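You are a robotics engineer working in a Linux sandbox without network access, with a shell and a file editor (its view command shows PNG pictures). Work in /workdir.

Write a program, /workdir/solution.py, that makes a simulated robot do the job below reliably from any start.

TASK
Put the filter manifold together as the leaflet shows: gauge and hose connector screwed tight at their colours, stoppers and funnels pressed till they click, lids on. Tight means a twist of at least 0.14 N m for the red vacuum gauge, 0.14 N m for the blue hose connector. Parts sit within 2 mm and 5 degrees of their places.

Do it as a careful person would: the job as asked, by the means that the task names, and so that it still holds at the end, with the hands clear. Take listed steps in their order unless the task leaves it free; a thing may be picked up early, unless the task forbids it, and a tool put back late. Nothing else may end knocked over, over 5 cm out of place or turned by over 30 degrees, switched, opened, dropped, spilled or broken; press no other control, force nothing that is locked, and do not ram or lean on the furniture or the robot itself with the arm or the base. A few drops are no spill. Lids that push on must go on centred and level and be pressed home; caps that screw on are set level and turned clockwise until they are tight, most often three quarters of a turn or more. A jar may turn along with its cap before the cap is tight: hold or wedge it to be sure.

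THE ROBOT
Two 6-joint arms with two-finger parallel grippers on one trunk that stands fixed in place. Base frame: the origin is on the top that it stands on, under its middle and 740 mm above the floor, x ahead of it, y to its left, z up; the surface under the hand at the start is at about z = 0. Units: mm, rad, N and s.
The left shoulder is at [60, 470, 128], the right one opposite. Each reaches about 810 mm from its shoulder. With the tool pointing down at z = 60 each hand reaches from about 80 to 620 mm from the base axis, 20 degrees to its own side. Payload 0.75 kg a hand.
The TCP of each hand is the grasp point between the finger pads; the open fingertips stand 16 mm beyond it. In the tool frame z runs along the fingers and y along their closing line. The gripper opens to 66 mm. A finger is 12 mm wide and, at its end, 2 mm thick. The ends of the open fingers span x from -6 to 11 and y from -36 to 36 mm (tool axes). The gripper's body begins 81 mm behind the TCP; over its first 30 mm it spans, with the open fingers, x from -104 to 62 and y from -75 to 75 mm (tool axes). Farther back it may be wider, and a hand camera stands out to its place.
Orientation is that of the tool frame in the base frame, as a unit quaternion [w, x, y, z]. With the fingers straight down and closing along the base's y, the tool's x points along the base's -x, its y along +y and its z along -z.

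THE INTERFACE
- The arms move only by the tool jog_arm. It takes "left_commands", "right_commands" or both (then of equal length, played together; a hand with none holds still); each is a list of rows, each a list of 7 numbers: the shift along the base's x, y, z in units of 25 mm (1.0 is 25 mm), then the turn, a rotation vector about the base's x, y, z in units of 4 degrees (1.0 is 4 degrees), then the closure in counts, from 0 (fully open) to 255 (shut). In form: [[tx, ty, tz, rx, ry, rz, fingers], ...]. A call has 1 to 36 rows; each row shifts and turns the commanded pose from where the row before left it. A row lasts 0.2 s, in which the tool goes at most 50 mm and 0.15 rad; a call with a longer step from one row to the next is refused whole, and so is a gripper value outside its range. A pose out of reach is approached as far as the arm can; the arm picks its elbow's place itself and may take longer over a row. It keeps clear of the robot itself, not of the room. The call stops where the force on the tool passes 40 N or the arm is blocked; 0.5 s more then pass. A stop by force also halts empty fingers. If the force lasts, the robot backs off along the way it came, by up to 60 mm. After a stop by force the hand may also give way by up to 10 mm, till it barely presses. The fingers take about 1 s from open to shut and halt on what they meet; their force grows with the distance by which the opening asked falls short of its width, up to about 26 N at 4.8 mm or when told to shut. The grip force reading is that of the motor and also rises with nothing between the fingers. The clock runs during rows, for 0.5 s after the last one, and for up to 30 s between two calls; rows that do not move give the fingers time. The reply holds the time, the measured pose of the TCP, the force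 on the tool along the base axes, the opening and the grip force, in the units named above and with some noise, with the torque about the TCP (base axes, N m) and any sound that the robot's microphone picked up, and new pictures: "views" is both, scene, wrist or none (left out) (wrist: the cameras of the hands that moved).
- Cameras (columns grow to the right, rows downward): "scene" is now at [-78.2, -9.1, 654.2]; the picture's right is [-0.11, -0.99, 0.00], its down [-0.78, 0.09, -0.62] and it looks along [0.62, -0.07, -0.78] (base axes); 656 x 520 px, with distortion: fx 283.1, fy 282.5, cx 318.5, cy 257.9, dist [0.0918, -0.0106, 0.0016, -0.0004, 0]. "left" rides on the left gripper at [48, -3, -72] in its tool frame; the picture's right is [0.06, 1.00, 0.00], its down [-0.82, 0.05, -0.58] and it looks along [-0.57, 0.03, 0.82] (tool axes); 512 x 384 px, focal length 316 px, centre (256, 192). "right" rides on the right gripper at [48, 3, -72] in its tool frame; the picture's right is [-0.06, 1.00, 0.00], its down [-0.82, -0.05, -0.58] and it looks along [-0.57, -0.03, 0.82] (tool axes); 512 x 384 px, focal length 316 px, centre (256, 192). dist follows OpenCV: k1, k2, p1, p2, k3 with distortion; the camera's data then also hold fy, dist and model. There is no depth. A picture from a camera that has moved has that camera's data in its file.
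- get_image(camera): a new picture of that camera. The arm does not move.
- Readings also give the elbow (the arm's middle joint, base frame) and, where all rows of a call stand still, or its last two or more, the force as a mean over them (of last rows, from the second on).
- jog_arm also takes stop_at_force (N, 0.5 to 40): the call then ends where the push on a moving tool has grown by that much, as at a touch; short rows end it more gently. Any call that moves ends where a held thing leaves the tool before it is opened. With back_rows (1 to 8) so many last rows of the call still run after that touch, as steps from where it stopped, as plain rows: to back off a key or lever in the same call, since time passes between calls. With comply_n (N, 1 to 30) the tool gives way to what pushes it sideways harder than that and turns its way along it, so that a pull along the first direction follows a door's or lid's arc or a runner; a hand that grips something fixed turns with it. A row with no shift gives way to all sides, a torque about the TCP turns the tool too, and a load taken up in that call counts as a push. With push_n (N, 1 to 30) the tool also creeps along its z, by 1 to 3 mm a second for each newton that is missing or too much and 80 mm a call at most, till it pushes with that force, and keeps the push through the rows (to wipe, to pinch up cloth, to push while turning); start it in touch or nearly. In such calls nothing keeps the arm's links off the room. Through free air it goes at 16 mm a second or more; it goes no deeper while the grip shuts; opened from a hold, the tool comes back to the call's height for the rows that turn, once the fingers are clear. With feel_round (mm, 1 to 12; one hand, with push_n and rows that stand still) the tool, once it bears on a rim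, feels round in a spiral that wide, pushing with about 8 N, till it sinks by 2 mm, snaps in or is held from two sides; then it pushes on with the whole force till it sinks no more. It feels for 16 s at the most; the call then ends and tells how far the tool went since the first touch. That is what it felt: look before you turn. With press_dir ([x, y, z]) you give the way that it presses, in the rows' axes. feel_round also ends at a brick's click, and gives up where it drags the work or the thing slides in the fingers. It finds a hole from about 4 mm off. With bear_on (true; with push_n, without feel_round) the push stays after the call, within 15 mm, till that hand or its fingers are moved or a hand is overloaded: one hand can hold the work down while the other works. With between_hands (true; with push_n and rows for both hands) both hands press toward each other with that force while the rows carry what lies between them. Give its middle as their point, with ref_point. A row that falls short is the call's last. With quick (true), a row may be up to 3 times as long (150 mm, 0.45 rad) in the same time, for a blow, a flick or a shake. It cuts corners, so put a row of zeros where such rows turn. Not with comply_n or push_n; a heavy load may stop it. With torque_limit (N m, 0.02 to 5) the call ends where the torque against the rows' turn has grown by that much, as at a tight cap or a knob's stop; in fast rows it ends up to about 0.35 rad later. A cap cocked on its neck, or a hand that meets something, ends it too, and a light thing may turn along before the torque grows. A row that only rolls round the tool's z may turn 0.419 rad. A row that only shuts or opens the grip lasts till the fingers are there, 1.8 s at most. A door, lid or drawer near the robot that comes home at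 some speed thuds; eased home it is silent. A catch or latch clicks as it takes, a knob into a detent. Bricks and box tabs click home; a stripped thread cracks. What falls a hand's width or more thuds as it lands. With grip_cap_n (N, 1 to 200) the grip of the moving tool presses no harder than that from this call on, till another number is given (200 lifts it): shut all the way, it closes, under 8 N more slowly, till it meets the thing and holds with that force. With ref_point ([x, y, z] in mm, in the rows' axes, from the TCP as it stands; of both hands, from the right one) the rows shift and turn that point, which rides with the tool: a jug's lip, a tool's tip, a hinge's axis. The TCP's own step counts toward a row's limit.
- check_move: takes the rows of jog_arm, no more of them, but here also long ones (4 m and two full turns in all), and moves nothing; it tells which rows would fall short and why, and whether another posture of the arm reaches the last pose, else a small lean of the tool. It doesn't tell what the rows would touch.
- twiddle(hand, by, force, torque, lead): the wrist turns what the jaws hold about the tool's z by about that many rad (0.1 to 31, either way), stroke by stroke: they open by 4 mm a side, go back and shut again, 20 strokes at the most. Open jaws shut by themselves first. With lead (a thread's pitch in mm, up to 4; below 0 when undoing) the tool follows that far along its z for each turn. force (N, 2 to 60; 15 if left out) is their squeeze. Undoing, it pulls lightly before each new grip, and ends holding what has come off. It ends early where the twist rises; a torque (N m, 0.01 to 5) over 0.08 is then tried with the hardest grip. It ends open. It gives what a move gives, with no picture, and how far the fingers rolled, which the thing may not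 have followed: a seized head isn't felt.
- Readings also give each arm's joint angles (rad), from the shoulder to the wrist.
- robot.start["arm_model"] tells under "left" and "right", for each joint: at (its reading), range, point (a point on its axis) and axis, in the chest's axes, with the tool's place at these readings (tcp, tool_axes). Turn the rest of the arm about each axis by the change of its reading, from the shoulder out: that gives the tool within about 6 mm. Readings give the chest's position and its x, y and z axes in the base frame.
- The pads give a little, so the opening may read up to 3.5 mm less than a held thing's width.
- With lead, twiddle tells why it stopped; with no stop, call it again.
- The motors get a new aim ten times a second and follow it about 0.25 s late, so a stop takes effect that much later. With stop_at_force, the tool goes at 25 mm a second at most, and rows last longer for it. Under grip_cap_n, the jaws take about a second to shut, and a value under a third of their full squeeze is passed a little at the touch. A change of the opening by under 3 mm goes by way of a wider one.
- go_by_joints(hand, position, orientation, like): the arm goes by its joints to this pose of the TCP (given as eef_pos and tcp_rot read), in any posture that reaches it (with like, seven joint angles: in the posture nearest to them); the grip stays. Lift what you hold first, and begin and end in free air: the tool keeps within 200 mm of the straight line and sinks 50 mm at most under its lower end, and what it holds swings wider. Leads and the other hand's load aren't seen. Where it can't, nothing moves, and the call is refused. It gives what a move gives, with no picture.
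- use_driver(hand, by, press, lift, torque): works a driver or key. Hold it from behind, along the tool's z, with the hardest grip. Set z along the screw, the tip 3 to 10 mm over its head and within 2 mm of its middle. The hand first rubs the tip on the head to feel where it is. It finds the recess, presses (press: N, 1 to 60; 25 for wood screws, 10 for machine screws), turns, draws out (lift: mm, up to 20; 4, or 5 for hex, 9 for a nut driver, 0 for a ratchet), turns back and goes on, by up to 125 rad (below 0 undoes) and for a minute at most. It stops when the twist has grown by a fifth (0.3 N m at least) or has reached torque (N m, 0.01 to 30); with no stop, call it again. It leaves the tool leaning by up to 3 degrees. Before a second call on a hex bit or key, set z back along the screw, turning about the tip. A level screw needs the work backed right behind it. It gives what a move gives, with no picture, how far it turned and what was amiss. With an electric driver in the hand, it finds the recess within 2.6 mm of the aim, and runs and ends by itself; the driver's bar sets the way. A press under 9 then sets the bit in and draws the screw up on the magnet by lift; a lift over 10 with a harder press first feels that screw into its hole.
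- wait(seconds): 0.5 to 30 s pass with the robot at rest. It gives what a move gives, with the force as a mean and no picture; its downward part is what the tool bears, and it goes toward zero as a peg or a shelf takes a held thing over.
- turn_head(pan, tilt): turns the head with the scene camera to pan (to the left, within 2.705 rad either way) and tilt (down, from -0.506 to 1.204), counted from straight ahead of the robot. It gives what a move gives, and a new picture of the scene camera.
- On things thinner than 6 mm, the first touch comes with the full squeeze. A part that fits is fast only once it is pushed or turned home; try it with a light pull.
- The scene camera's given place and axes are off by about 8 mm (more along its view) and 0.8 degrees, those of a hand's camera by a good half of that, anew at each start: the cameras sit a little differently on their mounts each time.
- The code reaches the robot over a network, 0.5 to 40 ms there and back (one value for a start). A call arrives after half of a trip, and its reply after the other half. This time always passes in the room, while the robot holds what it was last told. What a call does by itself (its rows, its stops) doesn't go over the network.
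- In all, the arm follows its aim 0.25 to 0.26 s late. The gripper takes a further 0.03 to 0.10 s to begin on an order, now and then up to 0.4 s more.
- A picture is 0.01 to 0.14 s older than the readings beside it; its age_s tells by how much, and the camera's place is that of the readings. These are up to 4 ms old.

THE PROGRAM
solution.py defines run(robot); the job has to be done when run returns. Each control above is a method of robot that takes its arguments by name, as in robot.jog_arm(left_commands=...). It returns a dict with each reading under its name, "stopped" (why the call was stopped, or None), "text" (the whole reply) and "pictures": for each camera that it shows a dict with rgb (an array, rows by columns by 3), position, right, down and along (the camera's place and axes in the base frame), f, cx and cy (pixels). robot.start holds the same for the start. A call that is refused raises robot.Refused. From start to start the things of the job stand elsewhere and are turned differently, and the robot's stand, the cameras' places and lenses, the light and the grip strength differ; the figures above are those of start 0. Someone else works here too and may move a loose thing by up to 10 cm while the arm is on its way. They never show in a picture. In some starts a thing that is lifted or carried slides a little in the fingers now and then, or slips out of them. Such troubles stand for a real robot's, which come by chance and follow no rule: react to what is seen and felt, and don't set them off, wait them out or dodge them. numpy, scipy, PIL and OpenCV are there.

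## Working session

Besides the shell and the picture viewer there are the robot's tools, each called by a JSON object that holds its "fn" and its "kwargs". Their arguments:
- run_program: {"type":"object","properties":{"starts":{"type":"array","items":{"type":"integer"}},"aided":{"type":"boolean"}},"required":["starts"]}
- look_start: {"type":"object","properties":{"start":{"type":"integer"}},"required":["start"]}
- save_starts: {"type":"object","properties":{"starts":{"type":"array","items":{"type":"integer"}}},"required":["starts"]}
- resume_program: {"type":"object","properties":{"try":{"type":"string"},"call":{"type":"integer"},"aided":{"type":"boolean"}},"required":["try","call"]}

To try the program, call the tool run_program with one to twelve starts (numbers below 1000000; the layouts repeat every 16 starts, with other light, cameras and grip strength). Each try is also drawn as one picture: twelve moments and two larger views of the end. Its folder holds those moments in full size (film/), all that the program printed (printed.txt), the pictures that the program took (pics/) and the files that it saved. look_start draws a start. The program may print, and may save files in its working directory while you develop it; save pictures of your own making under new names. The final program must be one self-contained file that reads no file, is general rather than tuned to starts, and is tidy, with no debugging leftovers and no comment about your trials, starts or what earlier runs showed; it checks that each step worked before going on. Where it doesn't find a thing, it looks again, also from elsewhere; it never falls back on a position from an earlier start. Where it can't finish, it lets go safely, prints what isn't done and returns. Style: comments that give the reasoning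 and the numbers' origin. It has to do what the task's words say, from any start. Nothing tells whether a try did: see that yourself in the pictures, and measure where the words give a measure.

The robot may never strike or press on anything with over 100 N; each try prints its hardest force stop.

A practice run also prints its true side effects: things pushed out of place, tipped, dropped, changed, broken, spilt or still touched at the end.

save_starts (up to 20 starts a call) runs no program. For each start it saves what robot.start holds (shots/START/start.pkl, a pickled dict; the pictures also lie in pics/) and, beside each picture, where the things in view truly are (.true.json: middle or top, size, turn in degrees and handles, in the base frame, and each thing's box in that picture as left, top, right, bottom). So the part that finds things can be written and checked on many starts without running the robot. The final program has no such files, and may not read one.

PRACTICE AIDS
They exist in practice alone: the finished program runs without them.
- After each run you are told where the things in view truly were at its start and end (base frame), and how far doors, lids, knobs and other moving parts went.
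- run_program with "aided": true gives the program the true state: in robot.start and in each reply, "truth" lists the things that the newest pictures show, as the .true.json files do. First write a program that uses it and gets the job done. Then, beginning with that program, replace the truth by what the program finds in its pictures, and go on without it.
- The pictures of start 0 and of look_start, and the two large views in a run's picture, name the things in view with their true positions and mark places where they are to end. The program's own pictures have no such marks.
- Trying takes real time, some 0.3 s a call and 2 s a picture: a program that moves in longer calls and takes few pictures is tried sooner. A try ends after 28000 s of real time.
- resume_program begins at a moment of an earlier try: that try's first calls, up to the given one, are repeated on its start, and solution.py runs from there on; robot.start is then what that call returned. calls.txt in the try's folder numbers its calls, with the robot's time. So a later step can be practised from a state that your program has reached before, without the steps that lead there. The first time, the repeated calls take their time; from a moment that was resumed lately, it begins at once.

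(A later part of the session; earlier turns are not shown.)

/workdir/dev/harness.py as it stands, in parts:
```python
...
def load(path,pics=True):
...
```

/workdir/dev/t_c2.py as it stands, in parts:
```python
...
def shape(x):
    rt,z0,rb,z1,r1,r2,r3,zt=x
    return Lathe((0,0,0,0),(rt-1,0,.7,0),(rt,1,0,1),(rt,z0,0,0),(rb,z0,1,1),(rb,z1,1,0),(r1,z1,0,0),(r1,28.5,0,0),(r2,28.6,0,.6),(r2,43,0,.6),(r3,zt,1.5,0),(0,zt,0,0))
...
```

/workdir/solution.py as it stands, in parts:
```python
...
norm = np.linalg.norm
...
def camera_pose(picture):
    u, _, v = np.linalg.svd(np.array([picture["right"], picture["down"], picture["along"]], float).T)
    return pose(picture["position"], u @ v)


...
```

{"fn": "run_program", "kwargs": {"starts": [168,170,172,174,178,180,182,183,185,189,199,205]}}

```text
start 168: the program ran to its end; ended at 1472 s after 653 calls; force stops 0; side effects: none; picture: runs/027_start168/film.png
truly, at the start (base frame, mm): steel manifold middle [330.0, -30.0, 38.0], turned -90.0 degrees; filter base middle [429.0, 406.0, 31.0], turned -179.0 degrees; glass frit middle [367.0, 373.0, 17.0], turned -90.0 degrees; funnel lid middle [367.0, -257.0, 19.0], turned -90.0 degrees; filter base middle [441.0, -82.0, 25.0], turned 15.0 degrees; glass frit middle [367.0, 285.0, 17.0], turned -90.0 degrees; funnel lid middle [367.0, -345.0, 19.0], turned -90.0 degrees; filter base middle [443.0, 234.0, 31.0], turned -171.0 degrees; glass frit middle [367.0, 197.0, 17.0], turned -90.0 degrees; funnel lid middle [367.0, -433.0, 19.0], turned -90.0 degrees; blue stopper middle [232.0, 346.0, 15.0], turned -83.0 degrees; filter funnel middle [465.0, -189.0, 42.0], turned -41.0 degrees; blue stopper middle [250.0, 261.0, 19.0], turned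 118.0 degrees; filter funnel middle [591.0, -342.0, 39.0], turned 152.0 degrees; blue stopper middle [194.0, 93.0, 13.0], turned -138.0 degrees; filter funnel middle [487.0, -483.0, 42.0], turned 82.0 degrees
truly, at the end (base frame, mm): steel manifold middle [327.0, -29.0, 38.0], turned -89.0 degrees; funnel lid middle [328.0, -28.0, 186.0], turned -59.0 degrees; funnel lid middle [326.0, 53.0, 186.0], turned 60.0 degrees; funnel lid middle [329.0, -112.0, 186.0], turned -44.0 degrees; blue stopper middle [326.0, 53.0, 74.0], turned -81.0 degrees; filter funnel middle [326.0, 53.0, 142.0], turned -22.0 degrees; blue stopper middle [327.0, -29.0, 74.0], turned 99.0 degrees; filter funnel middle [327.0, -29.0, 142.0], turned -162.0 degrees; blue stopper middle [329.0, -111.0, 74.0], turned -167.0 degrees; filter funnel middle [329.0, -111.0, 142.0], turned 144.0 degrees; red vacuum gauge middle [325.0, 108.0, 73.0], turned 23.0 degrees; blue hose connector middle [330.0, -166.0, 77.0], turned -146.0 degrees; yellow coupling middle [250.0, -632.0, 14.0], turned -126.0 degrees; red coupling middle [250.0, 572.0, 14.0], turned 51.0 degrees; blue coupling middle [250.0, -585.0, 14.0], turned -126.0 degrees; yellow coupling middle [250.0, 525.0, 14.0], turned 51.0 degrees
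The manifold is assembled.

start 170: the program ran to its end; ended at 1451 s after 641 calls; force stops 0; side effects: none; picture: runs/027_start170/film.png
truly, at the start (base frame, mm): steel manifold middle [330.0, -80.0, 38.0], turned -90.0 degrees; filter base middle [606.0, 224.0, 25.0], turned 157.0 degrees; glass frit middle [367.0, 323.0, 17.0], turned -90.0 degrees; funnel lid middle [367.0, -307.0, 19.0], turned -90.0 degrees; filter base middle [459.0, 21.0, 25.0], turned 152.0 degrees; glass frit middle [367.0, 235.0, 17.0], turned -90.0 degrees; funnel lid middle [367.0, -395.0, 19.0], turned -90.0 degrees; filter base middle [132.0, 271.0, 25.0], turned 127.0 degrees; glass frit middle [367.0, 147.0, 17.0], turned -90.0 degrees; funnel lid middle [367.0, -483.0, 19.0], turned -90.0 degrees; blue stopper middle [258.0, 287.0, 19.0], turned 0.0 degrees; filter funnel middle [470.0, -241.0, 42.0], turned 88.0 degrees; blue stopper middle [252.0, 193.0, 19.0], turned -22.0 degrees; filter funnel middle [455.0, -395.0, 45.0], turned -90.0 degrees; blue stopper middle [170.0, 147.0, 13.0], turned 12.0 degrees; filter funnel middle [620.0, -417.0, 39.0], turned 75.0 degrees
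truly, at the end (base frame, mm): steel manifold middle [327.0, -79.0, 38.0], turned -89.0 degrees; filter base middle [328.0, -79.0, 85.0], turned 113.0 degrees; glass frit middle [326.0, 2.0, 111.0], turned -118.0 degrees; funnel lid middle [326.0, 3.0, 186.0], turned -15.0 degrees; filter base middle [329.0, -162.0, 85.0], turned 152.0 degrees; glass frit middle [328.0, -79.0, 111.0], turned -149.0 degrees; funnel lid middle [328.0, -79.0, 186.0], turned -132.0 degrees; filter base middle [326.0, 2.0, 85.0], turned 145.0 degrees; glass frit middle [329.0, -161.0, 111.0], turned 5.0 degrees; funnel lid middle [329.0, -161.0, 186.0], turned -28.0 degrees; blue stopper middle [326.0, 3.0, 74.0], turned -14.0 degrees; filter funnel middle [328.0, -79.0, 142.0], turned 105.0 degrees; blue stopper middle [327.0, -79.0, 74.0], turned -67.0 degrees; filter funnel middle [329.0, -162.0, 142.0], turned -57.0 degrees; blue stopper middle [329.0, -161.0, 74.0], turned -27.0 degrees; filter funnel middle [326.0, 2.0, 142.0], turned 135.0 degrees
The manifold is assembled.

start 172: the program ran to its end; ended at 1550 s after 676 calls; force stops 0; side effects: none; picture: runs/027_start172/film.png
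truly, at the start (base frame, mm): steel manifold middle [323.0, -79.0, 38.0], turned -88.0 degrees; filter base middle [538.0, 317.0, 25.0], turned -123.0 degrees; glass frit middle [367.0, 323.0, 17.0], turned -90.0 degrees; funnel lid middle [393.0, -308.0, 19.0], turned 145.0 degrees; filter base middle [263.0, 168.0, 31.0], turned 20.0 degrees; glass frit middle [367.0, 235.0, 17.0], turned -90.0 degrees; funnel lid middle [367.0, -395.0, 19.0], turned -90.0 degrees; filter base middle [458.0, 112.0, 31.0], turned 164.0 degrees; glass frit middle [367.0, 147.0, 17.0], turned -90.0 degrees; funnel lid middle [367.0, -493.0, 19.0], turned -21.0 degrees; blue stopper middle [248.0, 380.0, 13.0], turned -143.0 degrees; filter funnel middle [469.0, -191.0, 39.0], turned 2.0 degrees; blue stopper middle [134.0, 197.0, 13.0], turned -51.0 degrees; filter funnel middle [455.0, -395.0, 45.0], turned -90.0 degrees; blue stopper middle [198.0, 211.0, 13.0], turned 96.0 degrees; filter funnel middle [455.0, -483.0, 45.0], turned -90.0 degrees
truly, at the end (base frame, mm): steel manifold middle [318.0, -77.0, 38.0], turned -86.0 degrees; filter base middle [318.0, -78.0, 85.0], turned 180.0 degrees; glass frit middle [313.0, 4.0, 111.0], turned -134.0 degrees; funnel lid middle [313.0, 4.0, 186.0], turned -136.0 degrees; filter base middle [324.0, -159.0, 85.0], turned -38.0 degrees; glass frit middle [324.0, -160.0, 111.0], turned 134.0 degrees; funnel lid middle [324.0, -159.0, 186.0], turned -60.0 degrees; filter base middle [313.0, 4.0, 85.0], turned 152.0 degrees; glass frit middle [318.0, -78.0, 111.0], turned -132.0 degrees; funnel lid middle [318.0, -79.0, 186.0], turned 88.0 degrees; blue stopper middle [313.0, 4.0, 74.0], turned 101.0 degrees; filter funnel middle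 [324.0, -159.0, 142.0], turned 2.0 degrees; blue stopper middle [323.0, -159.0, 74.0], turned 162.0 degrees; filter funnel middle [313.0, 4.0, 142.0], turned -20.0 degrees; blue stopper middle [318.0, -77.0, 74.0], turned 56.0 degrees; filter funnel middle [318.0, -78.0, 142.0], turned -26.0 degrees
Trying again: the funnel is not where it was
The manifold is assembled.

start 174: the program ran to its end; ended at 1475 s after 640 calls; force stops 0; side effects: none; picture: runs/027_start174/film.png
truly, at the start (base frame, mm): steel manifold middle [286.0, -32.0, 38.0], turned -90.0 degrees; filter base middle [423.0, 119.0, 25.0], turned 54.0 degrees; glass frit middle [317.0, 373.0, 17.0], turned -90.0 degrees; funnel lid middle [317.0, -257.0, 19.0], turned -90.0 degrees; filter base middle [429.0, 211.0, 31.0], turned 48.0 degrees; glass frit middle [317.0, 285.0, 17.0], turned -90.0 degrees; funnel lid middle [317.0, -345.0, 19.0], turned -90.0 degrees; filter base middle [156.0, 77.0, 25.0], turned -134.0 degrees; glass frit middle [317.0, 197.0, 17.0], turned -90.0 degrees; funnel lid middle [316.0, -467.0, 19.0], turned -22.0 degrees; blue stopper middle [236.0, 400.0, 19.0], turned -11.0 degrees; filter funnel middle [413.0, -151.0, 39.0], turned -166.0 degrees; blue stopper middle [170.0, 264.0, 15.0], turned -40.0 degrees; filter funnel middle [431.0, -341.0, 45.0], turned -108.0 degrees; blue stopper middle [89.0, 184.0, 13.0], turned -113.0 degrees; filter funnel middle [421.0, -480.0, 44.0], turned -142.0 degrees
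truly, at the end (base frame, mm): steel manifold middle [285.0, -32.0, 38.0], turned -90.0 degrees; funnel lid middle [284.0, 51.0, 186.0], turned -102.0 degrees; funnel lid middle [285.0, -32.0, 186.0], turned -63.0 degrees; funnel lid middle [286.0, -114.0, 186.0], turned 41.0 degrees; blue stopper middle [285.0, -32.0, 74.0], turned -26.0 degrees; filter funnel middle [285.0, -32.0, 142.0], turned -151.0 degrees; blue stopper middle [284.0, 50.0, 74.0], turned -128.0 degrees; filter funnel middle [285.0, 50.0, 142.0], turned -75.0 degrees; blue stopper middle [285.0, -114.0, 74.0], turned -112.0 degrees; filter funnel middle [286.0, -114.0, 142.0], turned -66.0 degrees; red vacuum gauge middle [284.0, 105.0, 73.0], turned 172.0 degrees; blue hose connector middle [286.0, -169.0, 77.0], turned 130.0 degrees; yellow coupling middle [200.0, -632.0, 14.0], turned -126.0 degrees; yellow hose middle [380.0, -632.0, 10.0]; blue coupling middle [200.0, -585.0, 14.0], turned -126.0 degrees; blue hose middle [380.0, -585.0, 10.0]
Trying again: stopped in row 7 (left hand): the held thing left the tool; the commanded pose is now the measured one
The manifold is assembled.

start 178: the program ran to its end; ended at 1582 s after 744 calls; force stops 0; side effects: none; picture: runs/027_start178/film.png
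truly, at the start (base frame, mm): steel manifold middle [267.0, -24.0, 38.0], turned 175.0 degrees; filter base middle [419.0, 336.0, 31.0], turned 30.0 degrees; glass frit middle [319.0, 374.0, 17.0], turned -92.0 degrees; funnel lid middle [317.0, -257.0, 19.0], turned -90.0 degrees; filter base middle [526.0, 253.0, 25.0], turned -171.0 degrees; glass frit middle [316.0, 286.0, 17.0], turned -92.0 degrees; funnel lid middle [317.0, -345.0, 19.0], turned -90.0 degrees; filter base middle [373.0, 96.0, 25.0], turned -98.0 degrees; glass frit middle [314.0, 198.0, 17.0], turned -92.0 degrees; funnel lid middle [320.0, -462.0, 19.0], turned -90.0 degrees; blue stopper middle [186.0, 383.0, 16.0], turned 25.0 degrees; filter funnel middle [386.0, -148.0, 39.0], turned -96.0 degrees; blue stopper middle [117.0, 254.0, 13.0], turned 101.0 degrees; filter funnel middle [459.0, -342.0, 43.0], turned -7.0 degrees; blue stopper middle [227.0, 222.0, 19.0], turned -15.0 degrees; filter funnel middle [405.0, -433.0, 45.0], turned -90.0 degrees
truly, at the end (base frame, mm): steel manifold middle [267.0, -26.0, 38.0], turned 174.0 degrees; filter base middle [185.0, -18.0, 85.0], turned 9.0 degrees; glass frit middle [266.0, -26.0, 111.0], turned -114.0 degrees; funnel lid middle [266.0, -27.0, 186.0], turned -66.0 degrees; filter base middle [348.0, -35.0, 85.0], turned -160.0 degrees; glass frit middle [185.0, -17.0, 111.0], turned -140.0 degrees; funnel lid middle [184.0, -18.0, 186.0], turned -36.0 degrees; filter base middle [266.0, -26.0, 85.0], turned -119.0 degrees; glass frit middle [348.0, -35.0, 111.0], turned -62.0 degrees; funnel lid middle [348.0, -35.0, 186.0], turned -20.0 degrees; filter funnel middle [266.0, -26.0, 142.0], turned 4.0 degrees; blue stopper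 middle [348.0, -34.0, 74.0], turned 154.0 degrees; filter funnel middle [348.0, -35.0, 142.0], turned 31.0 degrees; blue stopper middle [267.0, -26.0, 74.0], turned -20.0 degrees; filter funnel middle [185.0, -18.0, 142.0], turned -20.0 degrees; red vacuum gauge middle [403.0, -40.0, 73.0], turned 179.0 degrees
The manifold is assembled.

start 180: the program ran to its end; ended at 1439 s after 635 calls; force stops 0; side effects: none; picture: runs/027_start180/film.png
truly, at the start (base frame, mm): steel manifold middle [329.0, -116.0, 38.0], turned 24.0 degrees; filter base middle [465.0, 386.0, 25.0], turned -176.0 degrees; glass frit middle [367.0, 323.0, 17.0], turned -90.0 degrees; funnel lid middle [367.0, -307.0, 19.0], turned -90.0 degrees; filter base middle [595.0, 244.0, 25.0], turned -88.0 degrees; glass frit middle [367.0, 235.0, 17.0], turned -90.0 degrees; funnel lid middle [367.0, -395.0, 19.0], turned -90.0 degrees; filter base middle [348.0, 58.0, 25.0], turned 56.0 degrees; glass frit middle [367.0, 147.0, 17.0], turned -90.0 degrees; funnel lid middle [389.0, -479.0, 19.0], turned -96.0 degrees; blue stopper middle [203.0, 351.0, 13.0], turned 149.0 degrees; filter funnel middle [455.0, -307.0, 45.0], turned -90.0 degrees; blue stopper middle [292.0, 206.0, 19.0], turned -104.0 degrees; filter funnel middle [517.0, -399.0, 43.0], turned -118.0 degrees; blue stopper middle [167.0, 100.0, 13.0], turned -131.0 degrees; filter funnel middle [497.0, -529.0, 42.0], turned -91.0 degrees
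truly, at the end (base frame, mm): steel manifold middle [330.0, -118.0, 38.0], turned 23.0 degrees; filter base middle [405.0, -86.0, 85.0], turned -108.0 degrees; glass frit middle [405.0, -86.0, 111.0], turned -21.0 degrees; funnel lid middle [405.0, -86.0, 186.0], turned -64.0 degrees; filter base middle [330.0, -118.0, 85.0], turned -111.0 degrees; glass frit middle [330.0, -119.0, 111.0], turned 5.0 degrees; funnel lid middle [255.0, -151.0, 186.0], turned -38.0 degrees; funnel lid middle [329.0, -119.0, 186.0], turned -44.0 degrees; blue stopper middle [405.0, -86.0, 74.0], turned -124.0 degrees; filter funnel middle [254.0, -150.0, 142.0], turned -55.0 degrees; blue stopper middle [330.0, -118.0, 74.0], turned -18.0 degrees; filter funnel middle [405.0, -86.0, 142.0], turned -66.0 degrees; blue stopper middle [254.0, -151.0, 74.0], turned -151.0 degrees; filter funnel middle [330.0, -118.0, 142.0], turned -23.0 degrees; red vacuum gauge middle [204.0, -172.0, 73.0], turned -144.0 degrees; blue hose connector middle [455.0, -64.0, 77.0], turned 27.0 degrees
The manifold is assembled.

start 182: the program ran to its end; ended at 1709 s after 789 calls; force stops 0; side effects: none; picture: runs/027_start182/film.png
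truly, at the start (base frame, mm): steel manifold middle [336.0, -68.0, 38.0], turned -173.0 degrees; filter base middle [196.0, 293.0, 25.0], turned -111.0 degrees; glass frit middle [375.0, 373.0, 17.0], turned -88.0 degrees; funnel lid middle [367.0, -257.0, 19.0], turned -90.0 degrees; filter base middle [493.0, 335.0, 31.0], turned 102.0 degrees; glass frit middle [378.0, 285.0, 17.0], turned -88.0 degrees; funnel lid middle [367.0, -345.0, 19.0], turned -90.0 degrees; filter base middle [500.0, 416.0, 31.0], turned -114.0 degrees; glass frit middle [381.0, 198.0, 17.0], turned -88.0 degrees; funnel lid middle [388.0, -474.0, 19.0], turned 18.0 degrees; blue stopper middle [270.0, 342.0, 19.0], turned 123.0 degrees; filter funnel middle [624.0, -304.0, 39.0], turned 116.0 degrees; blue stopper middle [272.0, 209.0, 19.0], turned 17.0 degrees; filter funnel middle [455.0, -345.0, 45.0], turned -90.0 degrees; blue stopper middle [181.0, 78.0, 13.0], turned -144.0 degrees; filter funnel middle [631.0, -412.0, 39.0], turned -54.0 degrees
truly, at the end (base frame, mm): steel manifold middle [336.0, -70.0, 38.0], turned -174.0 degrees; filter base middle [417.0, -61.0, 85.0], turned 132.0 degrees; glass frit middle [416.0, -61.0, 111.0], turned 119.0 degrees; funnel lid middle [417.0, -61.0, 186.0], turned -38.0 degrees; glass frit middle [336.0, -71.0, 111.0], turned -170.0 degrees; funnel lid middle [336.0, -70.0, 186.0], turned -52.0 degrees; filter base middle [336.0, -70.0, 85.0], turned -168.0 degrees; funnel lid middle [254.0, -79.0, 186.0], turned 84.0 degrees; filter funnel middle [417.0, -61.0, 142.0], turned 64.0 degrees; filter funnel middle [254.0, -79.0, 142.0], turned -50.0 degrees; filter funnel middle [336.0, -70.0, 142.0], turned -46.0 degrees; red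 vacuum gauge middle [472.0, -55.0, 73.0], turned -99.0 degrees; blue hose connector middle [199.0, -84.0, 77.0], turned 97.0 degrees; yellow coupling middle [250.0, -632.0, 14.0], turned -126.0 degrees; blue coupling middle [250.0, -585.0, 14.0], turned -126.0 degrees; red coupling middle [250.0, 572.0, 14.0], turned 51.0 degrees
Trying again: the stopper is not where it was
The manifold is assembled.

start 183: the program ran to its end; ended at 1572 s after 716 calls; force stops 0; side effects: none; picture: runs/027_start183/film.png
truly, at the start (base frame, mm): steel manifold middle [336.0, -61.0, 38.0], turned 18.0 degrees; filter base middle [620.0, 266.0, 25.0], turned -43.0 degrees; glass frit middle [367.0, 373.0, 17.0], turned -90.0 degrees; funnel lid middle [367.0, -257.0, 19.0], turned -90.0 degrees; filter base middle [465.0, 412.0, 31.0], turned -127.0 degrees; glass frit middle [367.0, 285.0, 17.0], turned -90.0 degrees; funnel lid middle [367.0, -345.0, 19.0], turned -90.0 degrees; filter base middle [292.0, 370.0, 31.0], turned 78.0 degrees; glass frit middle [367.0, 197.0, 17.0], turned -90.0 degrees; funnel lid middle [367.0, -433.0, 19.0], turned -90.0 degrees; blue stopper middle [199.0, 404.0, 13.0], turned 99.0 degrees; filter funnel middle [449.0, -217.0, 45.0], turned 8.0 degrees; blue stopper middle [166.0, 274.0, 13.0], turned 143.0 degrees; filter funnel middle [512.0, -346.0, 43.0], turned 125.0 degrees; blue stopper middle [258.0, 222.0, 19.0], turned -56.0 degrees; red vacuum gauge middle [217.0, -238.0, 21.0], turned 91.0 degrees
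truly, at the end (base frame, mm): steel manifold middle [336.0, -65.0, 38.0], turned 17.0 degrees; glass frit middle [336.0, -66.0, 111.0], turned -101.0 degrees; funnel lid middle [416.0, -41.0, 186.0], turned -27.0 degrees; filter base middle [336.0, -65.0, 85.0], turned -169.0 degrees; glass frit middle [415.0, -41.0, 111.0], turned 130.0 degrees; funnel lid middle [257.0, -88.0, 186.0], turned -42.0 degrees; filter base middle [415.0, -41.0, 85.0], turned 142.0 degrees; funnel lid middle [336.0, -66.0, 186.0], turned -47.0 degrees; blue stopper middle [336.0, -65.0, 74.0], turned -97.0 degrees; filter funnel middle [258.0, -89.0, 142.0], turned 44.0 degrees; filter funnel middle [336.0, -65.0, 142.0], turned -127.0 degrees; blue stopper middle [415.0, -41.0, 74.0], turned -25.0 degrees; filter funnel middle [415.0, -41.0, 142.0], turned -14.0 degrees; red vacuum gauge middle [205.0, -106.0, 73.0], turned 96.0 degrees; blue hose connector middle [467.0, -25.0, 77.0], turned -151.0 degrees; yellow coupling middle [250.0, -632.0, 14.0], turned -126.0 degrees
Trying again: stopped in row 17 (left hand): the held thing left the tool; the commanded pose is now the measured one
The manifold is assembled.

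start 185: the program ran to its end; ended at 1542 s after 714 calls; force stops 0; side effects: none; picture: runs/027_start185/film.png
truly, at the start (base frame, mm): steel manifold middle [340.0, -172.0, 38.0], turned 3.0 degrees; filter base middle [460.0, 39.0, 25.0], turned 165.0 degrees; glass frit middle [367.0, 323.0, 17.0], turned -90.0 degrees; funnel lid middle [367.0, -307.0, 19.0], turned -90.0 degrees; filter base middle [482.0, 293.0, 31.0], turned 39.0 degrees; glass frit middle [367.0, 235.0, 17.0], turned -90.0 degrees; funnel lid middle [367.0, -395.0, 19.0], turned -90.0 degrees; filter base middle [374.0, -39.0, 25.0], turned 45.0 degrees; glass frit middle [367.0, 147.0, 17.0], turned -90.0 degrees; funnel lid middle [367.0, -483.0, 19.0], turned -90.0 degrees; blue stopper middle [176.0, 332.0, 13.0], turned 35.0 degrees; filter funnel middle [455.0, -307.0, 45.0], turned -90.0 degrees; blue stopper middle [259.0, 175.0, 19.0], turned 6.0 degrees; filter funnel middle [560.0, -454.0, 39.0], turned -145.0 degrees; blue stopper middle [149.0, 70.0, 13.0], turned 67.0 degrees; filter funnel middle [466.0, -523.0, 45.0], turned -104.0 degrees
truly, at the end (base frame, mm): steel manifold middle [340.0, -174.0, 38.0], turned 3.0 degrees; glass frit middle [422.0, -170.0, 111.0], turned -149.0 degrees; funnel lid middle [340.0, -173.0, 186.0], turned -76.0 degrees; funnel lid middle [258.0, -178.0, 186.0], turned -43.0 degrees; funnel lid middle [422.0, -171.0, 186.0], turned 34.0 degrees; blue stopper middle [258.0, -177.0, 74.0], turned -158.0 degrees; filter funnel middle [422.0, -170.0, 142.0], turned -70.0 degrees; blue stopper middle [340.0, -174.0, 74.0], turned -51.0 degrees; filter funnel middle [258.0, -177.0, 142.0], turned -83.0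 degrees; blue stopper middle [422.0, -170.0, 74.0], turned 24.0 degrees; filter funnel middle [340.0, -173.0, 142.0], turned -42.0 degrees; red vacuum gauge middle [203.0, -180.0, 73.0], turned 160.0 degrees; blue coupling middle [250.0, -635.0, 14.0], turned -126.0 degrees; red coupling middle [250.0, -588.0, 14.0], turned -126.0 degrees; yellow coupling middle [250.0, -682.0, 14.0], turned -126.0 degrees; red coupling middle [250.0, 522.0, 14.0], turned 51.0 degrees
Trying again: the lid is not where it was
The manifold is assembled.

start 189: the program ran to its end; ended at 1453 s after 640 calls; force stops 0; side effects: none; picture: runs/027_start189/film.png
truly, at the start (base frame, mm): steel manifold middle [330.0, -115.0, 38.0], turned 21.0 degrees; filter base middle [437.0, 355.0, 31.0], turned -81.0 degrees; glass frit middle [367.0, 323.0, 17.0], turned -90.0 degrees; funnel lid middle [367.0, -307.0, 19.0], turned -90.0 degrees; filter base middle [602.0, 210.0, 25.0], turned -13.0 degrees; glass frit middle [367.0, 235.0, 17.0], turned -90.0 degrees; funnel lid middle [367.0, -395.0, 19.0], turned -90.0 degrees; filter base middle [370.0, 55.0, 25.0], turned -92.0 degrees; glass frit middle [367.0, 147.0, 17.0], turned -90.0 degrees; funnel lid middle [321.0, -519.0, 19.0], turned -101.0 degrees; blue stopper middle [198.0, 348.0, 13.0], turned 176.0 degrees; filter funnel middle [455.0, -307.0, 45.0], turned -90.0 degrees; blue stopper middle [253.0, 248.0, 19.0], turned 169.0 degrees; filter funnel middle [455.0, -395.0, 45.0], turned -90.0 degrees; blue stopper middle [193.0, 145.0, 13.0], turned 176.0 degrees; filter funnel middle [420.0, -482.0, 45.0], turned -150.0 degrees
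truly, at the end (base frame, mm): steel manifold middle [331.0, -119.0, 38.0], turned 20.0 degrees; filter base middle [408.0, -92.0, 85.0], turned -6.0 degrees; glass frit middle [409.0, -92.0, 111.0], turned -12.0 degrees; funnel lid middle [408.0, -91.0, 186.0], turned -66.0 degrees; filter base middle [331.0, -119.0, 85.0], turned -42.0 degrees; glass frit middle [331.0, -119.0, 111.0], turned 5.0 degrees; funnel lid middle [253.0, -145.0, 186.0], turned -52.0 degrees; funnel lid middle [330.0, -119.0, 186.0], turned -37.0 degrees; blue stopper middle [331.0, -119.0, 74.0], turned -103.0 degrees; filter funnel middle [408.0, -92.0, 142.0], turned -57.0 degrees; blue stopper middle [408.0, -92.0, 74.0], turned -96.0 degrees; filter funnel middle [331.0, -119.0, 142.0], turned -56.0 degrees; filter funnel middle [254.0, -146.0, 142.0], turned -84.0 degrees; red vacuum gauge middle [202.0, -165.0, 73.0], turned 2.0 degrees; blue hose connector middle [460.0, -73.0, 77.0], turned -31.0 degrees; blue coupling middle [250.0, -635.0, 14.0], turned -126.0 degrees
The manifold is assembled.

start 199: the program ran to its end; ended at 1545 s after 707 calls; force stops 0; side effects: none; picture: runs/027_start199/film.png
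truly, at the start (base frame, mm): steel manifold middle [336.0, -61.0, 38.0], turned 18.0 degrees; filter base middle [620.0, 267.0, 25.0], turned -43.0 degrees; glass frit middle [367.0, 373.0, 17.0], turned -90.0 degrees; funnel lid middle [367.0, -257.0, 19.0], turned -90.0 degrees; filter base middle [465.0, 412.0, 31.0], turned -127.0 degrees; glass frit middle [367.0, 285.0, 17.0], turned -90.0 degrees; funnel lid middle [367.0, -345.0, 19.0], turned -90.0 degrees; filter base middle [292.0, 370.0, 31.0], turned 78.0 degrees; glass frit middle [367.0, 197.0, 17.0], turned -90.0 degrees; funnel lid middle [367.0, -433.0, 19.0], turned -90.0 degrees; blue stopper middle [198.0, 404.0, 13.0], turned 99.0 degrees; filter funnel middle [449.0, -217.0, 45.0], turned 8.0 degrees; blue stopper middle [166.0, 274.0, 13.0], turned 143.0 degrees; filter funnel middle [512.0, -345.0, 43.0], turned 126.0 degrees; blue stopper middle [258.0, 222.0, 19.0], turned -56.0 degrees; filter funnel middle [475.0, -474.0, 43.0], turned -92.0 degrees
truly, at the end (base frame, mm): steel manifold middle [337.0, -62.0, 38.0], turned 17.0 degrees; glass frit middle [414.0, -37.0, 111.0], turned 75.0 degrees; funnel lid middle [415.0, -36.0, 186.0], turned -26.0 degrees; filter base middle [336.0, -62.0, 85.0], turned 179.0 degrees; glass frit middle [336.0, -62.0, 111.0], turned -72.0 degrees; funnel lid middle [336.0, -62.0, 186.0], turned -57.0 degrees; filter base middle [415.0, -37.0, 85.0], turned 153.0 degrees; funnel lid middle [258.0, -86.0, 186.0], turned -29.0 degrees; blue stopper middle [337.0, -62.0, 74.0], turned -154.0 degrees; filter funnel middle [258.0, -86.0, 142.0], turned 26.0 degrees; filter funnel middle [336.0, -62.0, 142.0], turned 65.0 degrees; blue stopper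 middle [415.0, -37.0, 74.0], turned -97.0 degrees; filter funnel middle [415.0, -37.0, 142.0], turned -27.0 degrees; red vacuum gauge middle [206.0, -103.0, 73.0], turned 114.0 degrees; blue hose connector middle [467.0, -21.0, 77.0], turned -148.0 degrees; yellow coupling middle [250.0, -632.0, 14.0], turned -126.0 degrees
The manifold is assembled.

start 205: the program ran to its end; ended at 1498 s after 654 calls; force stops 0; side effects: none; picture: runs/027_start205/film.png
truly, at the start (base frame, mm): steel manifold middle [330.0, -115.0, 38.0], turned 21.0 degrees; filter base middle [437.0, 355.0, 31.0], turned -82.0 degrees; glass frit middle [367.0, 323.0, 17.0], turned -90.0 degrees; funnel lid middle [367.0, -307.0, 19.0], turned -90.0 degrees; filter base middle [602.0, 209.0, 25.0], turned -13.0 degrees; glass frit middle [367.0, 235.0, 17.0], turned -90.0 degrees; funnel lid middle [367.0, -395.0, 19.0], turned -90.0 degrees; filter base middle [370.0, 55.0, 25.0], turned -92.0 degrees; glass frit middle [367.0, 147.0, 17.0], turned -90.0 degrees; funnel lid middle [321.0, -519.0, 19.0], turned -101.0 degrees; blue stopper middle [198.0, 348.0, 13.0], turned 176.0 degrees; filter funnel middle [455.0, -307.0, 45.0], turned -90.0 degrees; blue stopper middle [253.0, 248.0, 19.0], turned 169.0 degrees; filter funnel middle [455.0, -395.0, 45.0], turned -90.0 degrees; blue stopper middle [193.0, 145.0, 13.0], turned 176.0 degrees; filter funnel middle [420.0, -482.0, 45.0], turned -150.0 degrees
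truly, at the end (base frame, mm): steel manifold middle [330.0, -119.0, 38.0], turned 20.0 degrees; filter base middle [407.0, -91.0, 85.0], turned -18.0 degrees; glass frit middle [408.0, -91.0, 111.0], turned -28.0 degrees; funnel lid middle [330.0, -119.0, 186.0], turned -70.0 degrees; filter base middle [330.0, -119.0, 85.0], turned -53.0 degrees; glass frit middle [330.0, -120.0, 111.0], turned 6.0 degrees; funnel lid middle [406.0, -91.0, 186.0], turned -57.0 degrees; funnel lid middle [253.0, -148.0, 186.0], turned -43.0 degrees; blue stopper middle [407.0, -91.0, 74.0], turned -96.0 degrees; filter funnel middle [253.0, -147.0, 142.0], turned -53.0 degrees; blue stopper middle [330.0, -119.0, 74.0], turned -95.0 degrees; filter funnel middle [407.0, -91.0, 142.0], turned -62.0 degrees; blue stopper middle [253.0, -147.0, 74.0], turned 152.0 degrees; filter funnel middle [330.0, -119.0, 142.0], turned -101.0 degrees; red vacuum gauge middle [201.0, -166.0, 73.0], turned 27.0 degrees; blue hose connector middle [459.0, -72.0, 77.0], turned -87.0 degrees
The manifold is assembled.
```

```bash
cd /workdir && cat > dev/t_verify.py <<'E'
import cv2,glob,json,numpy as np
M={160:(333,-77,-88),161:(303,-148,-9),162:(265,-31,173),163:(324,-78,-88),164:(330,-120,23),165:(277,-27,-87),166:(343,-65,-172),167:(337,-63,17),169:(340,-174,2),171:(281,-80,-90),173:(331,-124,18),175:(289,-24,-88),
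168:(327,-29,-89),170:(327,-79,-89),172:(318,-77,-86),174:(285,-32,-90),178:(267,-26,174),180:(330,-118,23),182:(336,-70,-174),183:(336,-65,17),185:(340,-174,3),189:(331,-119,20),199:(337,-62,17),205:(330,-119,20)}
def views(s,along,z):
    x,y,a=M[s]; p=np.array([x+along*np.cos(np.radians(a)),y+along*np.sin(np.radians(a)),z])
    for f in sorted(glob.glob(f'runs/02[67]_start{s}/pics/*.json')):
        if 'scene' in f: continue
        c=json.load(open(f)); d=p-c['position']; r=np.linalg.norm(d)
        if d@c['along']<50: continue
        u=256+c['f']*(d@c['right'])/(d@c['along']); v=192+c['f']*(d@c['down'])/(d@c['along'])
        if 178<r<222 and abs(u-256)<45 and abs(v-145)<45 and c['along'][2]>-.8:
            yield int(f.split('/')[-1][:3]),cv2.getRectSubPix(cv2.imread(f[:-4]+'png'),(130,130),(u,v))[::-1,::-1]
def tile(im,size,txt):
    im=cv2.resize(np.ascontiguousarray(im),(size,size),interpolation=cv2.INTER_CUBIC); cv2.putText(im,txt,(3,13),0,.42,(0,255,255),1); return im
rows=[]
for along in (-137,137):
    rows.append(np.hstack([tile(im,300,f'{s} #{n}') for s in (170,172,178,185) for n,im in [[v for v in views(s,along,73) if 130<v[0]<440][-1]]]))
cv2.imwrite('tmp/thr027.png',np.vstack(rows))
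tiles=[]
for s in M:
    for along in (-82.8,0,82.8):
        ok=[]
        for n,im in views(s,along,111):
            h=cv2.cvtColor(np.ascontiguousarray(im[50:80,50:80]),cv2.COLOR_BGR2HSV)
            if n>300 and np.median(h[...,1])<90 and np.median(h[...,2])>90: ok.append((n,im))
        tiles.append(tile(ok[-1][1],150,f'{s} #{ok[-1][0]}') if ok else np.zeros((150,150,3),np.uint8))
cv2.imwrite('tmp/frits.png',np.vstack([np.hstack(tiles[i:i+12]) for i in range(0,72,12)]))
ims=[]
for s in list(M)[12:]:
    im=cv2.imread(glob.glob(f'runs/027_start{s}/film/11_*.png')[0]); h,w=im.shape[:2]
    c=cv2.resize(im[int(h*.40):int(h*.78),int(w*.25):int(w*.78)],(440,200),interpolation=cv2.INTER_CUBIC); cv2.putText(c,str(s),(4,16),0,.6,(0,255,255),2); ims.append(c)
cv2.imwrite('tmp/ends027.png',np.vstack([np.hstack(ims[i:i+4]) for i in (0,4,8)]))
E
python dev/t_verify.py; for s in 174 183; do echo $s; grep -v "jog_arm$" runs/027_start$s/calls.txt | cut -c1-120 | tr '\n' ';'; echo; done; cmp solution.py tmp/final_026.py && echo same
```

```text
174
1 0.7 s go_by_joints;3 6.4 s go_by_joints;5 13.9 s turn_head;6 15.7 s turn_head;23 85.6 s turn_head;140 504.9 s go_by_joints;218 708.3 s go_by_joints;341 920.3 s go_by_joints;343 926.7 s turn_head;376 983.9 s turn_head;
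183
1 0.8 s go_by_joints;3 6.5 s go_by_joints;5 13.9 s turn_head;6 15.9 s turn_head;23 84.3 s turn_head;146 511.6 s go_by_joints;288 786.4 s go_by_joints;503 1202.9 s go_by_joints;505 1209.9 s turn_head;
same
```

View /workdir/tmp/ends027.png

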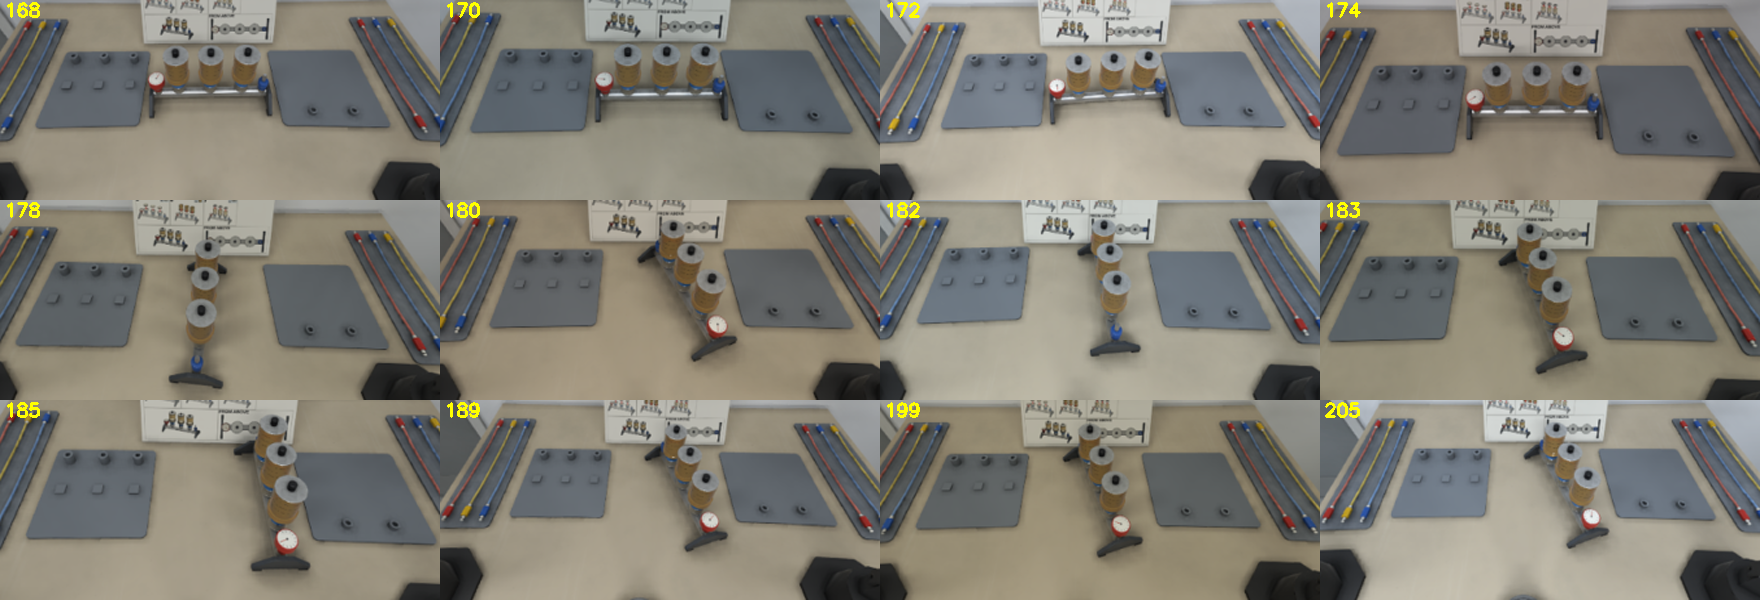

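View /workdir/tmp/thr027.png

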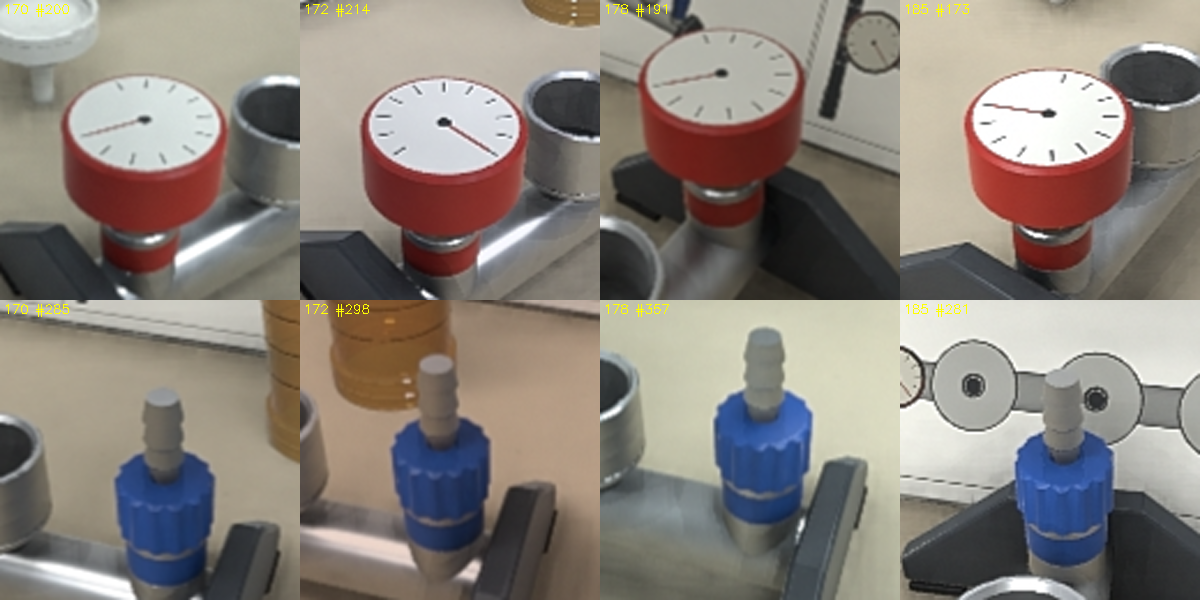

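View /workdir/tmp/frits.png

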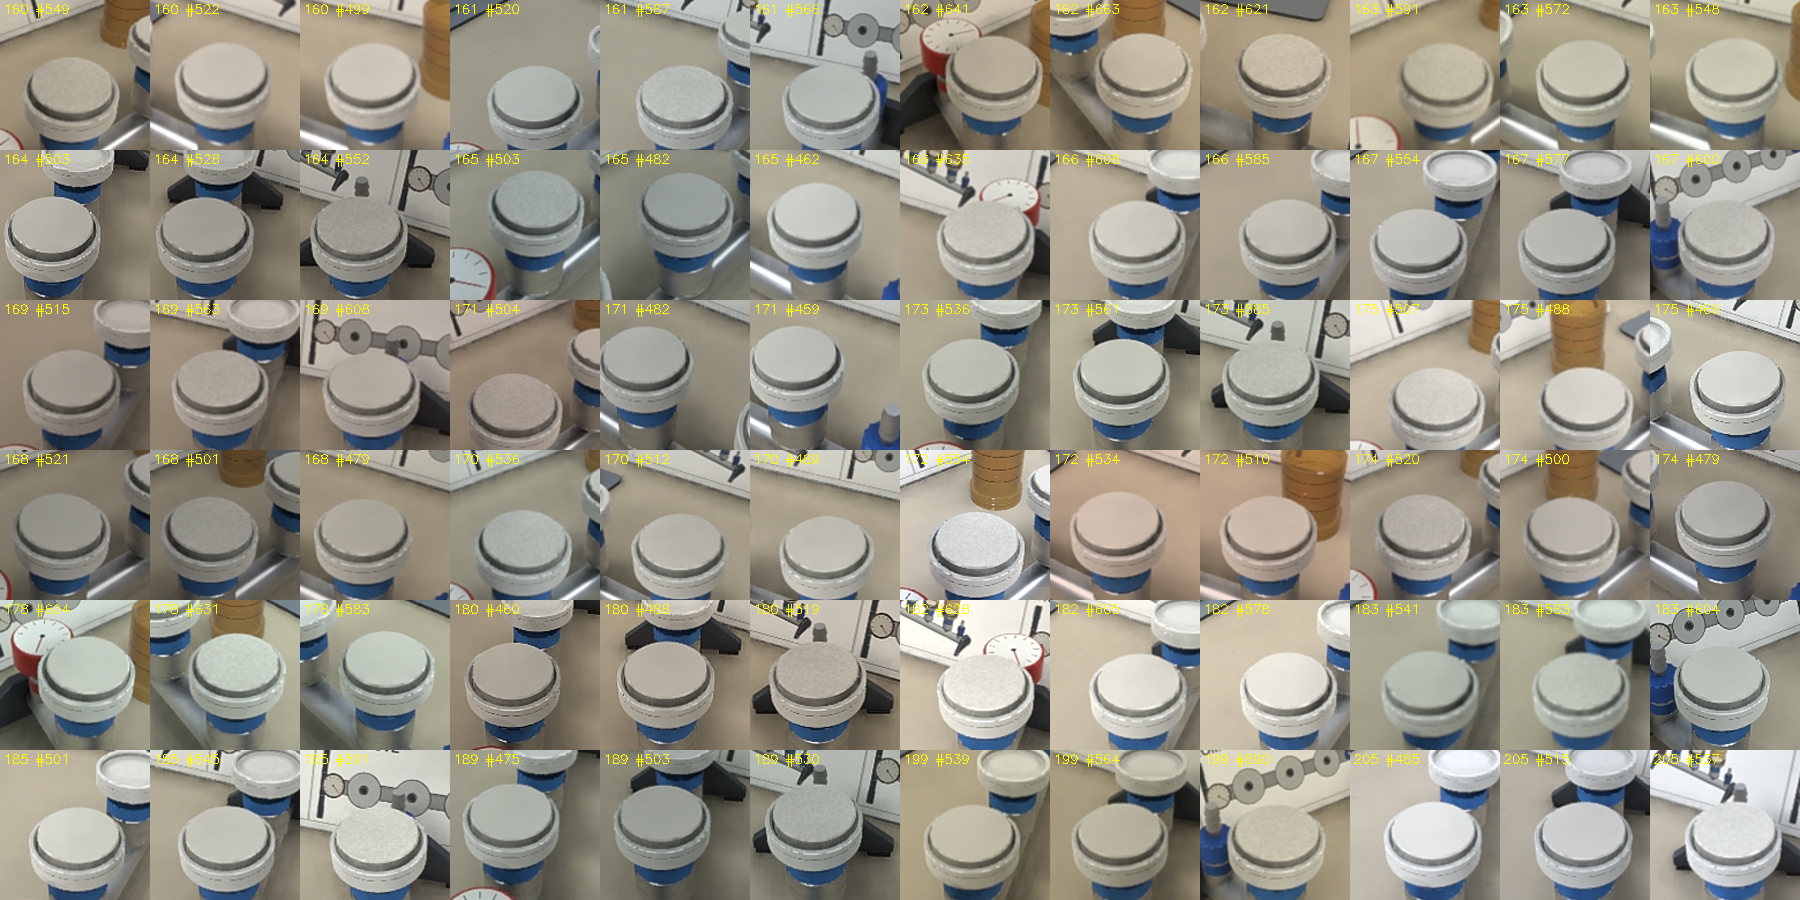

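```bash
cd /workdir && python - <<'E'
import cv2,glob,numpy as np
rows=[]
for s,a in ((174,341),(183,503)):
    P=sorted((int(f.split('/')[-1][:3]),f) for f in glob.glob(f'runs/027_start{s}/pics/*.png'))
    sel=[p for p in P if p[0]<a][-2:]+[p for p in P if p[0]>a][:3]
    row=[]
    for n,f in sel:
        im=cv2.imread(f); im=im[150:400,130:500] if 'scene' in f else im[::-1,::-1]
        im=cv2.resize(np.ascontiguousarray(im),(360,270)); cv2.putText(im,f'{s} #{n}',(3,14),0,.5,(0,255,255),1); row.append(im)
    rows.append(np.hstack(row))
cv2.imwrite('tmp/slips.png',np.vstack(rows))
E
```

```text
(no output)
```

View /workdir/tmp/slips.png

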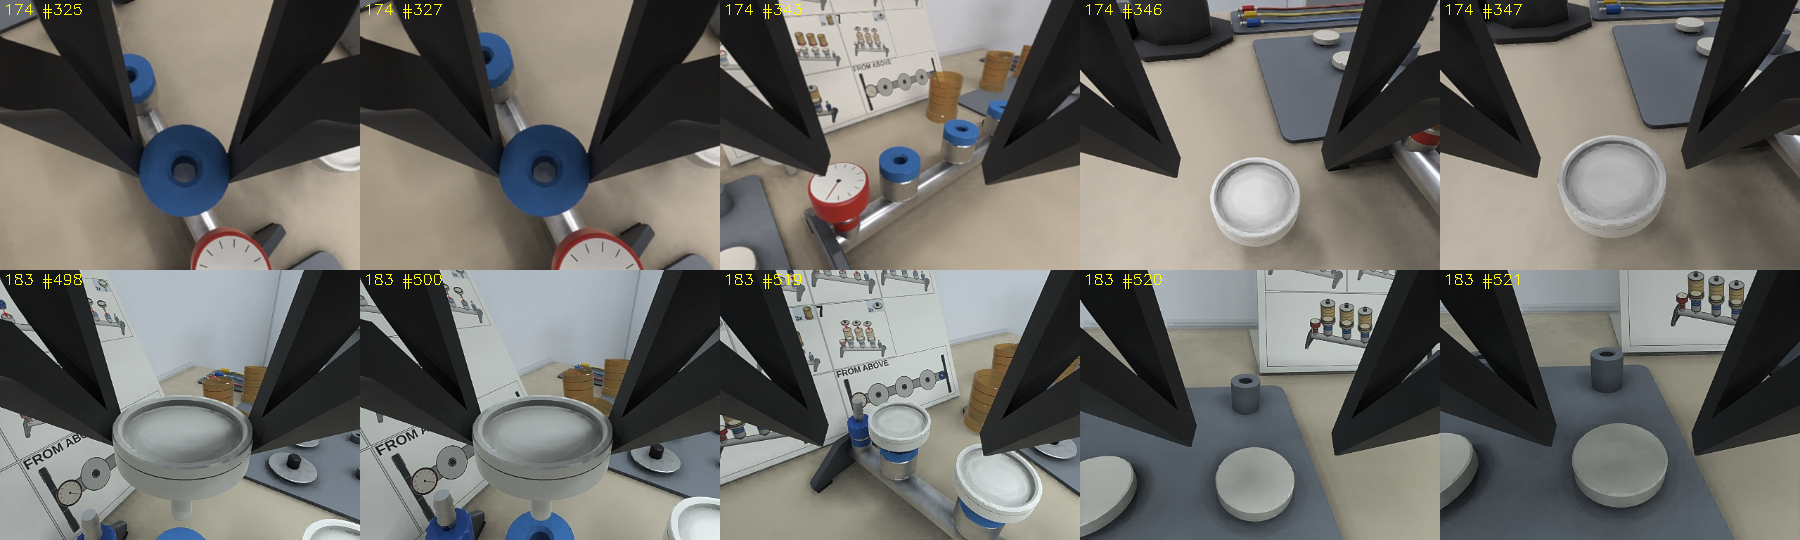

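```bash
cd /workdir && python - <<'E'
import cv2,glob,numpy as np
rows=[]
for s in (174,183):
    P=sorted((int(f.split('/')[-1][:3]),f) for f in glob.glob(f'runs/027_start{s}/pics/*.png'))
    sc=[i for i,(n,f) in enumerate(P) if 'scene' in f and n>100]; print(s,[P[i][0] for i in sc])
    i=sc[0]; row=[]
    for n,f in P[i-2:i+3]:
        im=cv2.imread(f); im=im[150:400,130:500] if 'scene' in f else im[::-1,::-1]
        im=cv2.resize(np.ascontiguousarray(im),(360,270)); cv2.putText(im,f'{s} #{n}',(3,14),0,.5,(0,255,255),1); row.append(im)
    rows.append(np.hstack(row))
cv2.imwrite('tmp/slips2.png',np.vstack(rows))
E
```

```text
174 [392, 426]
183 [559]
```

View /workdir/tmp/slips2.png

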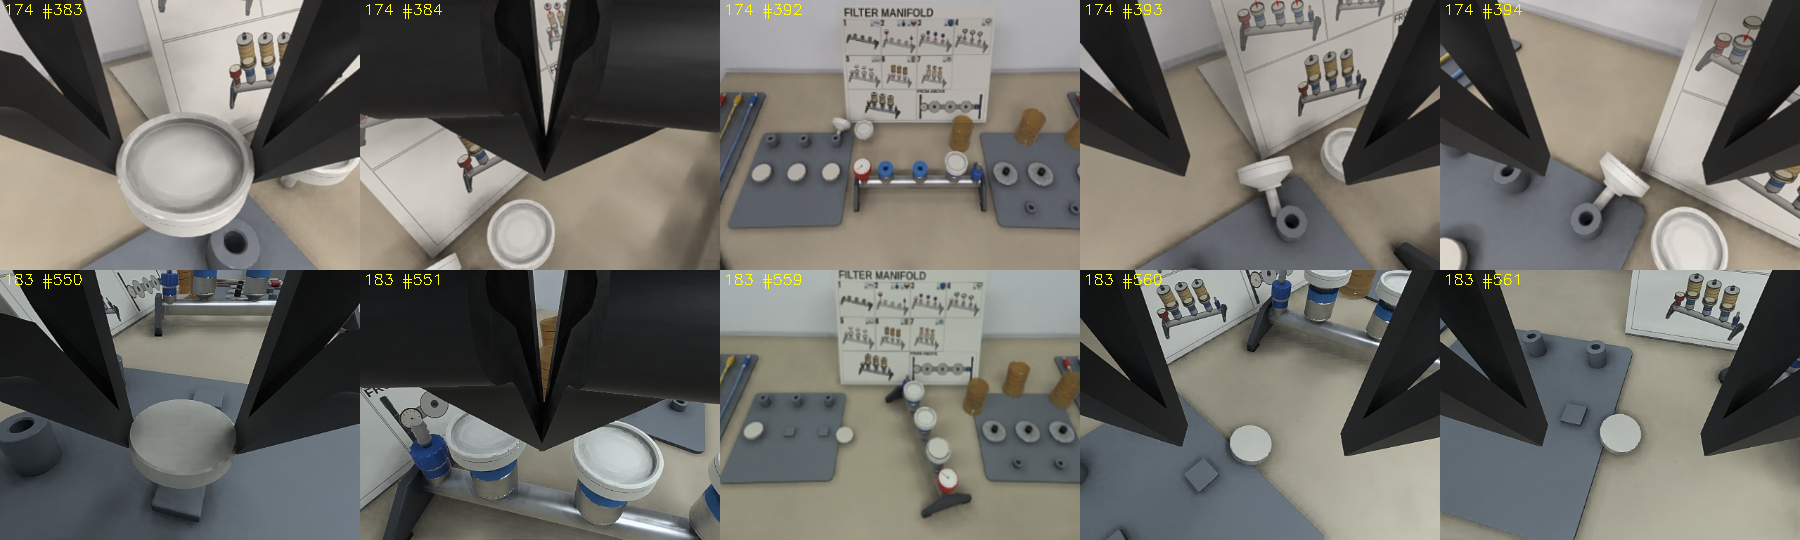

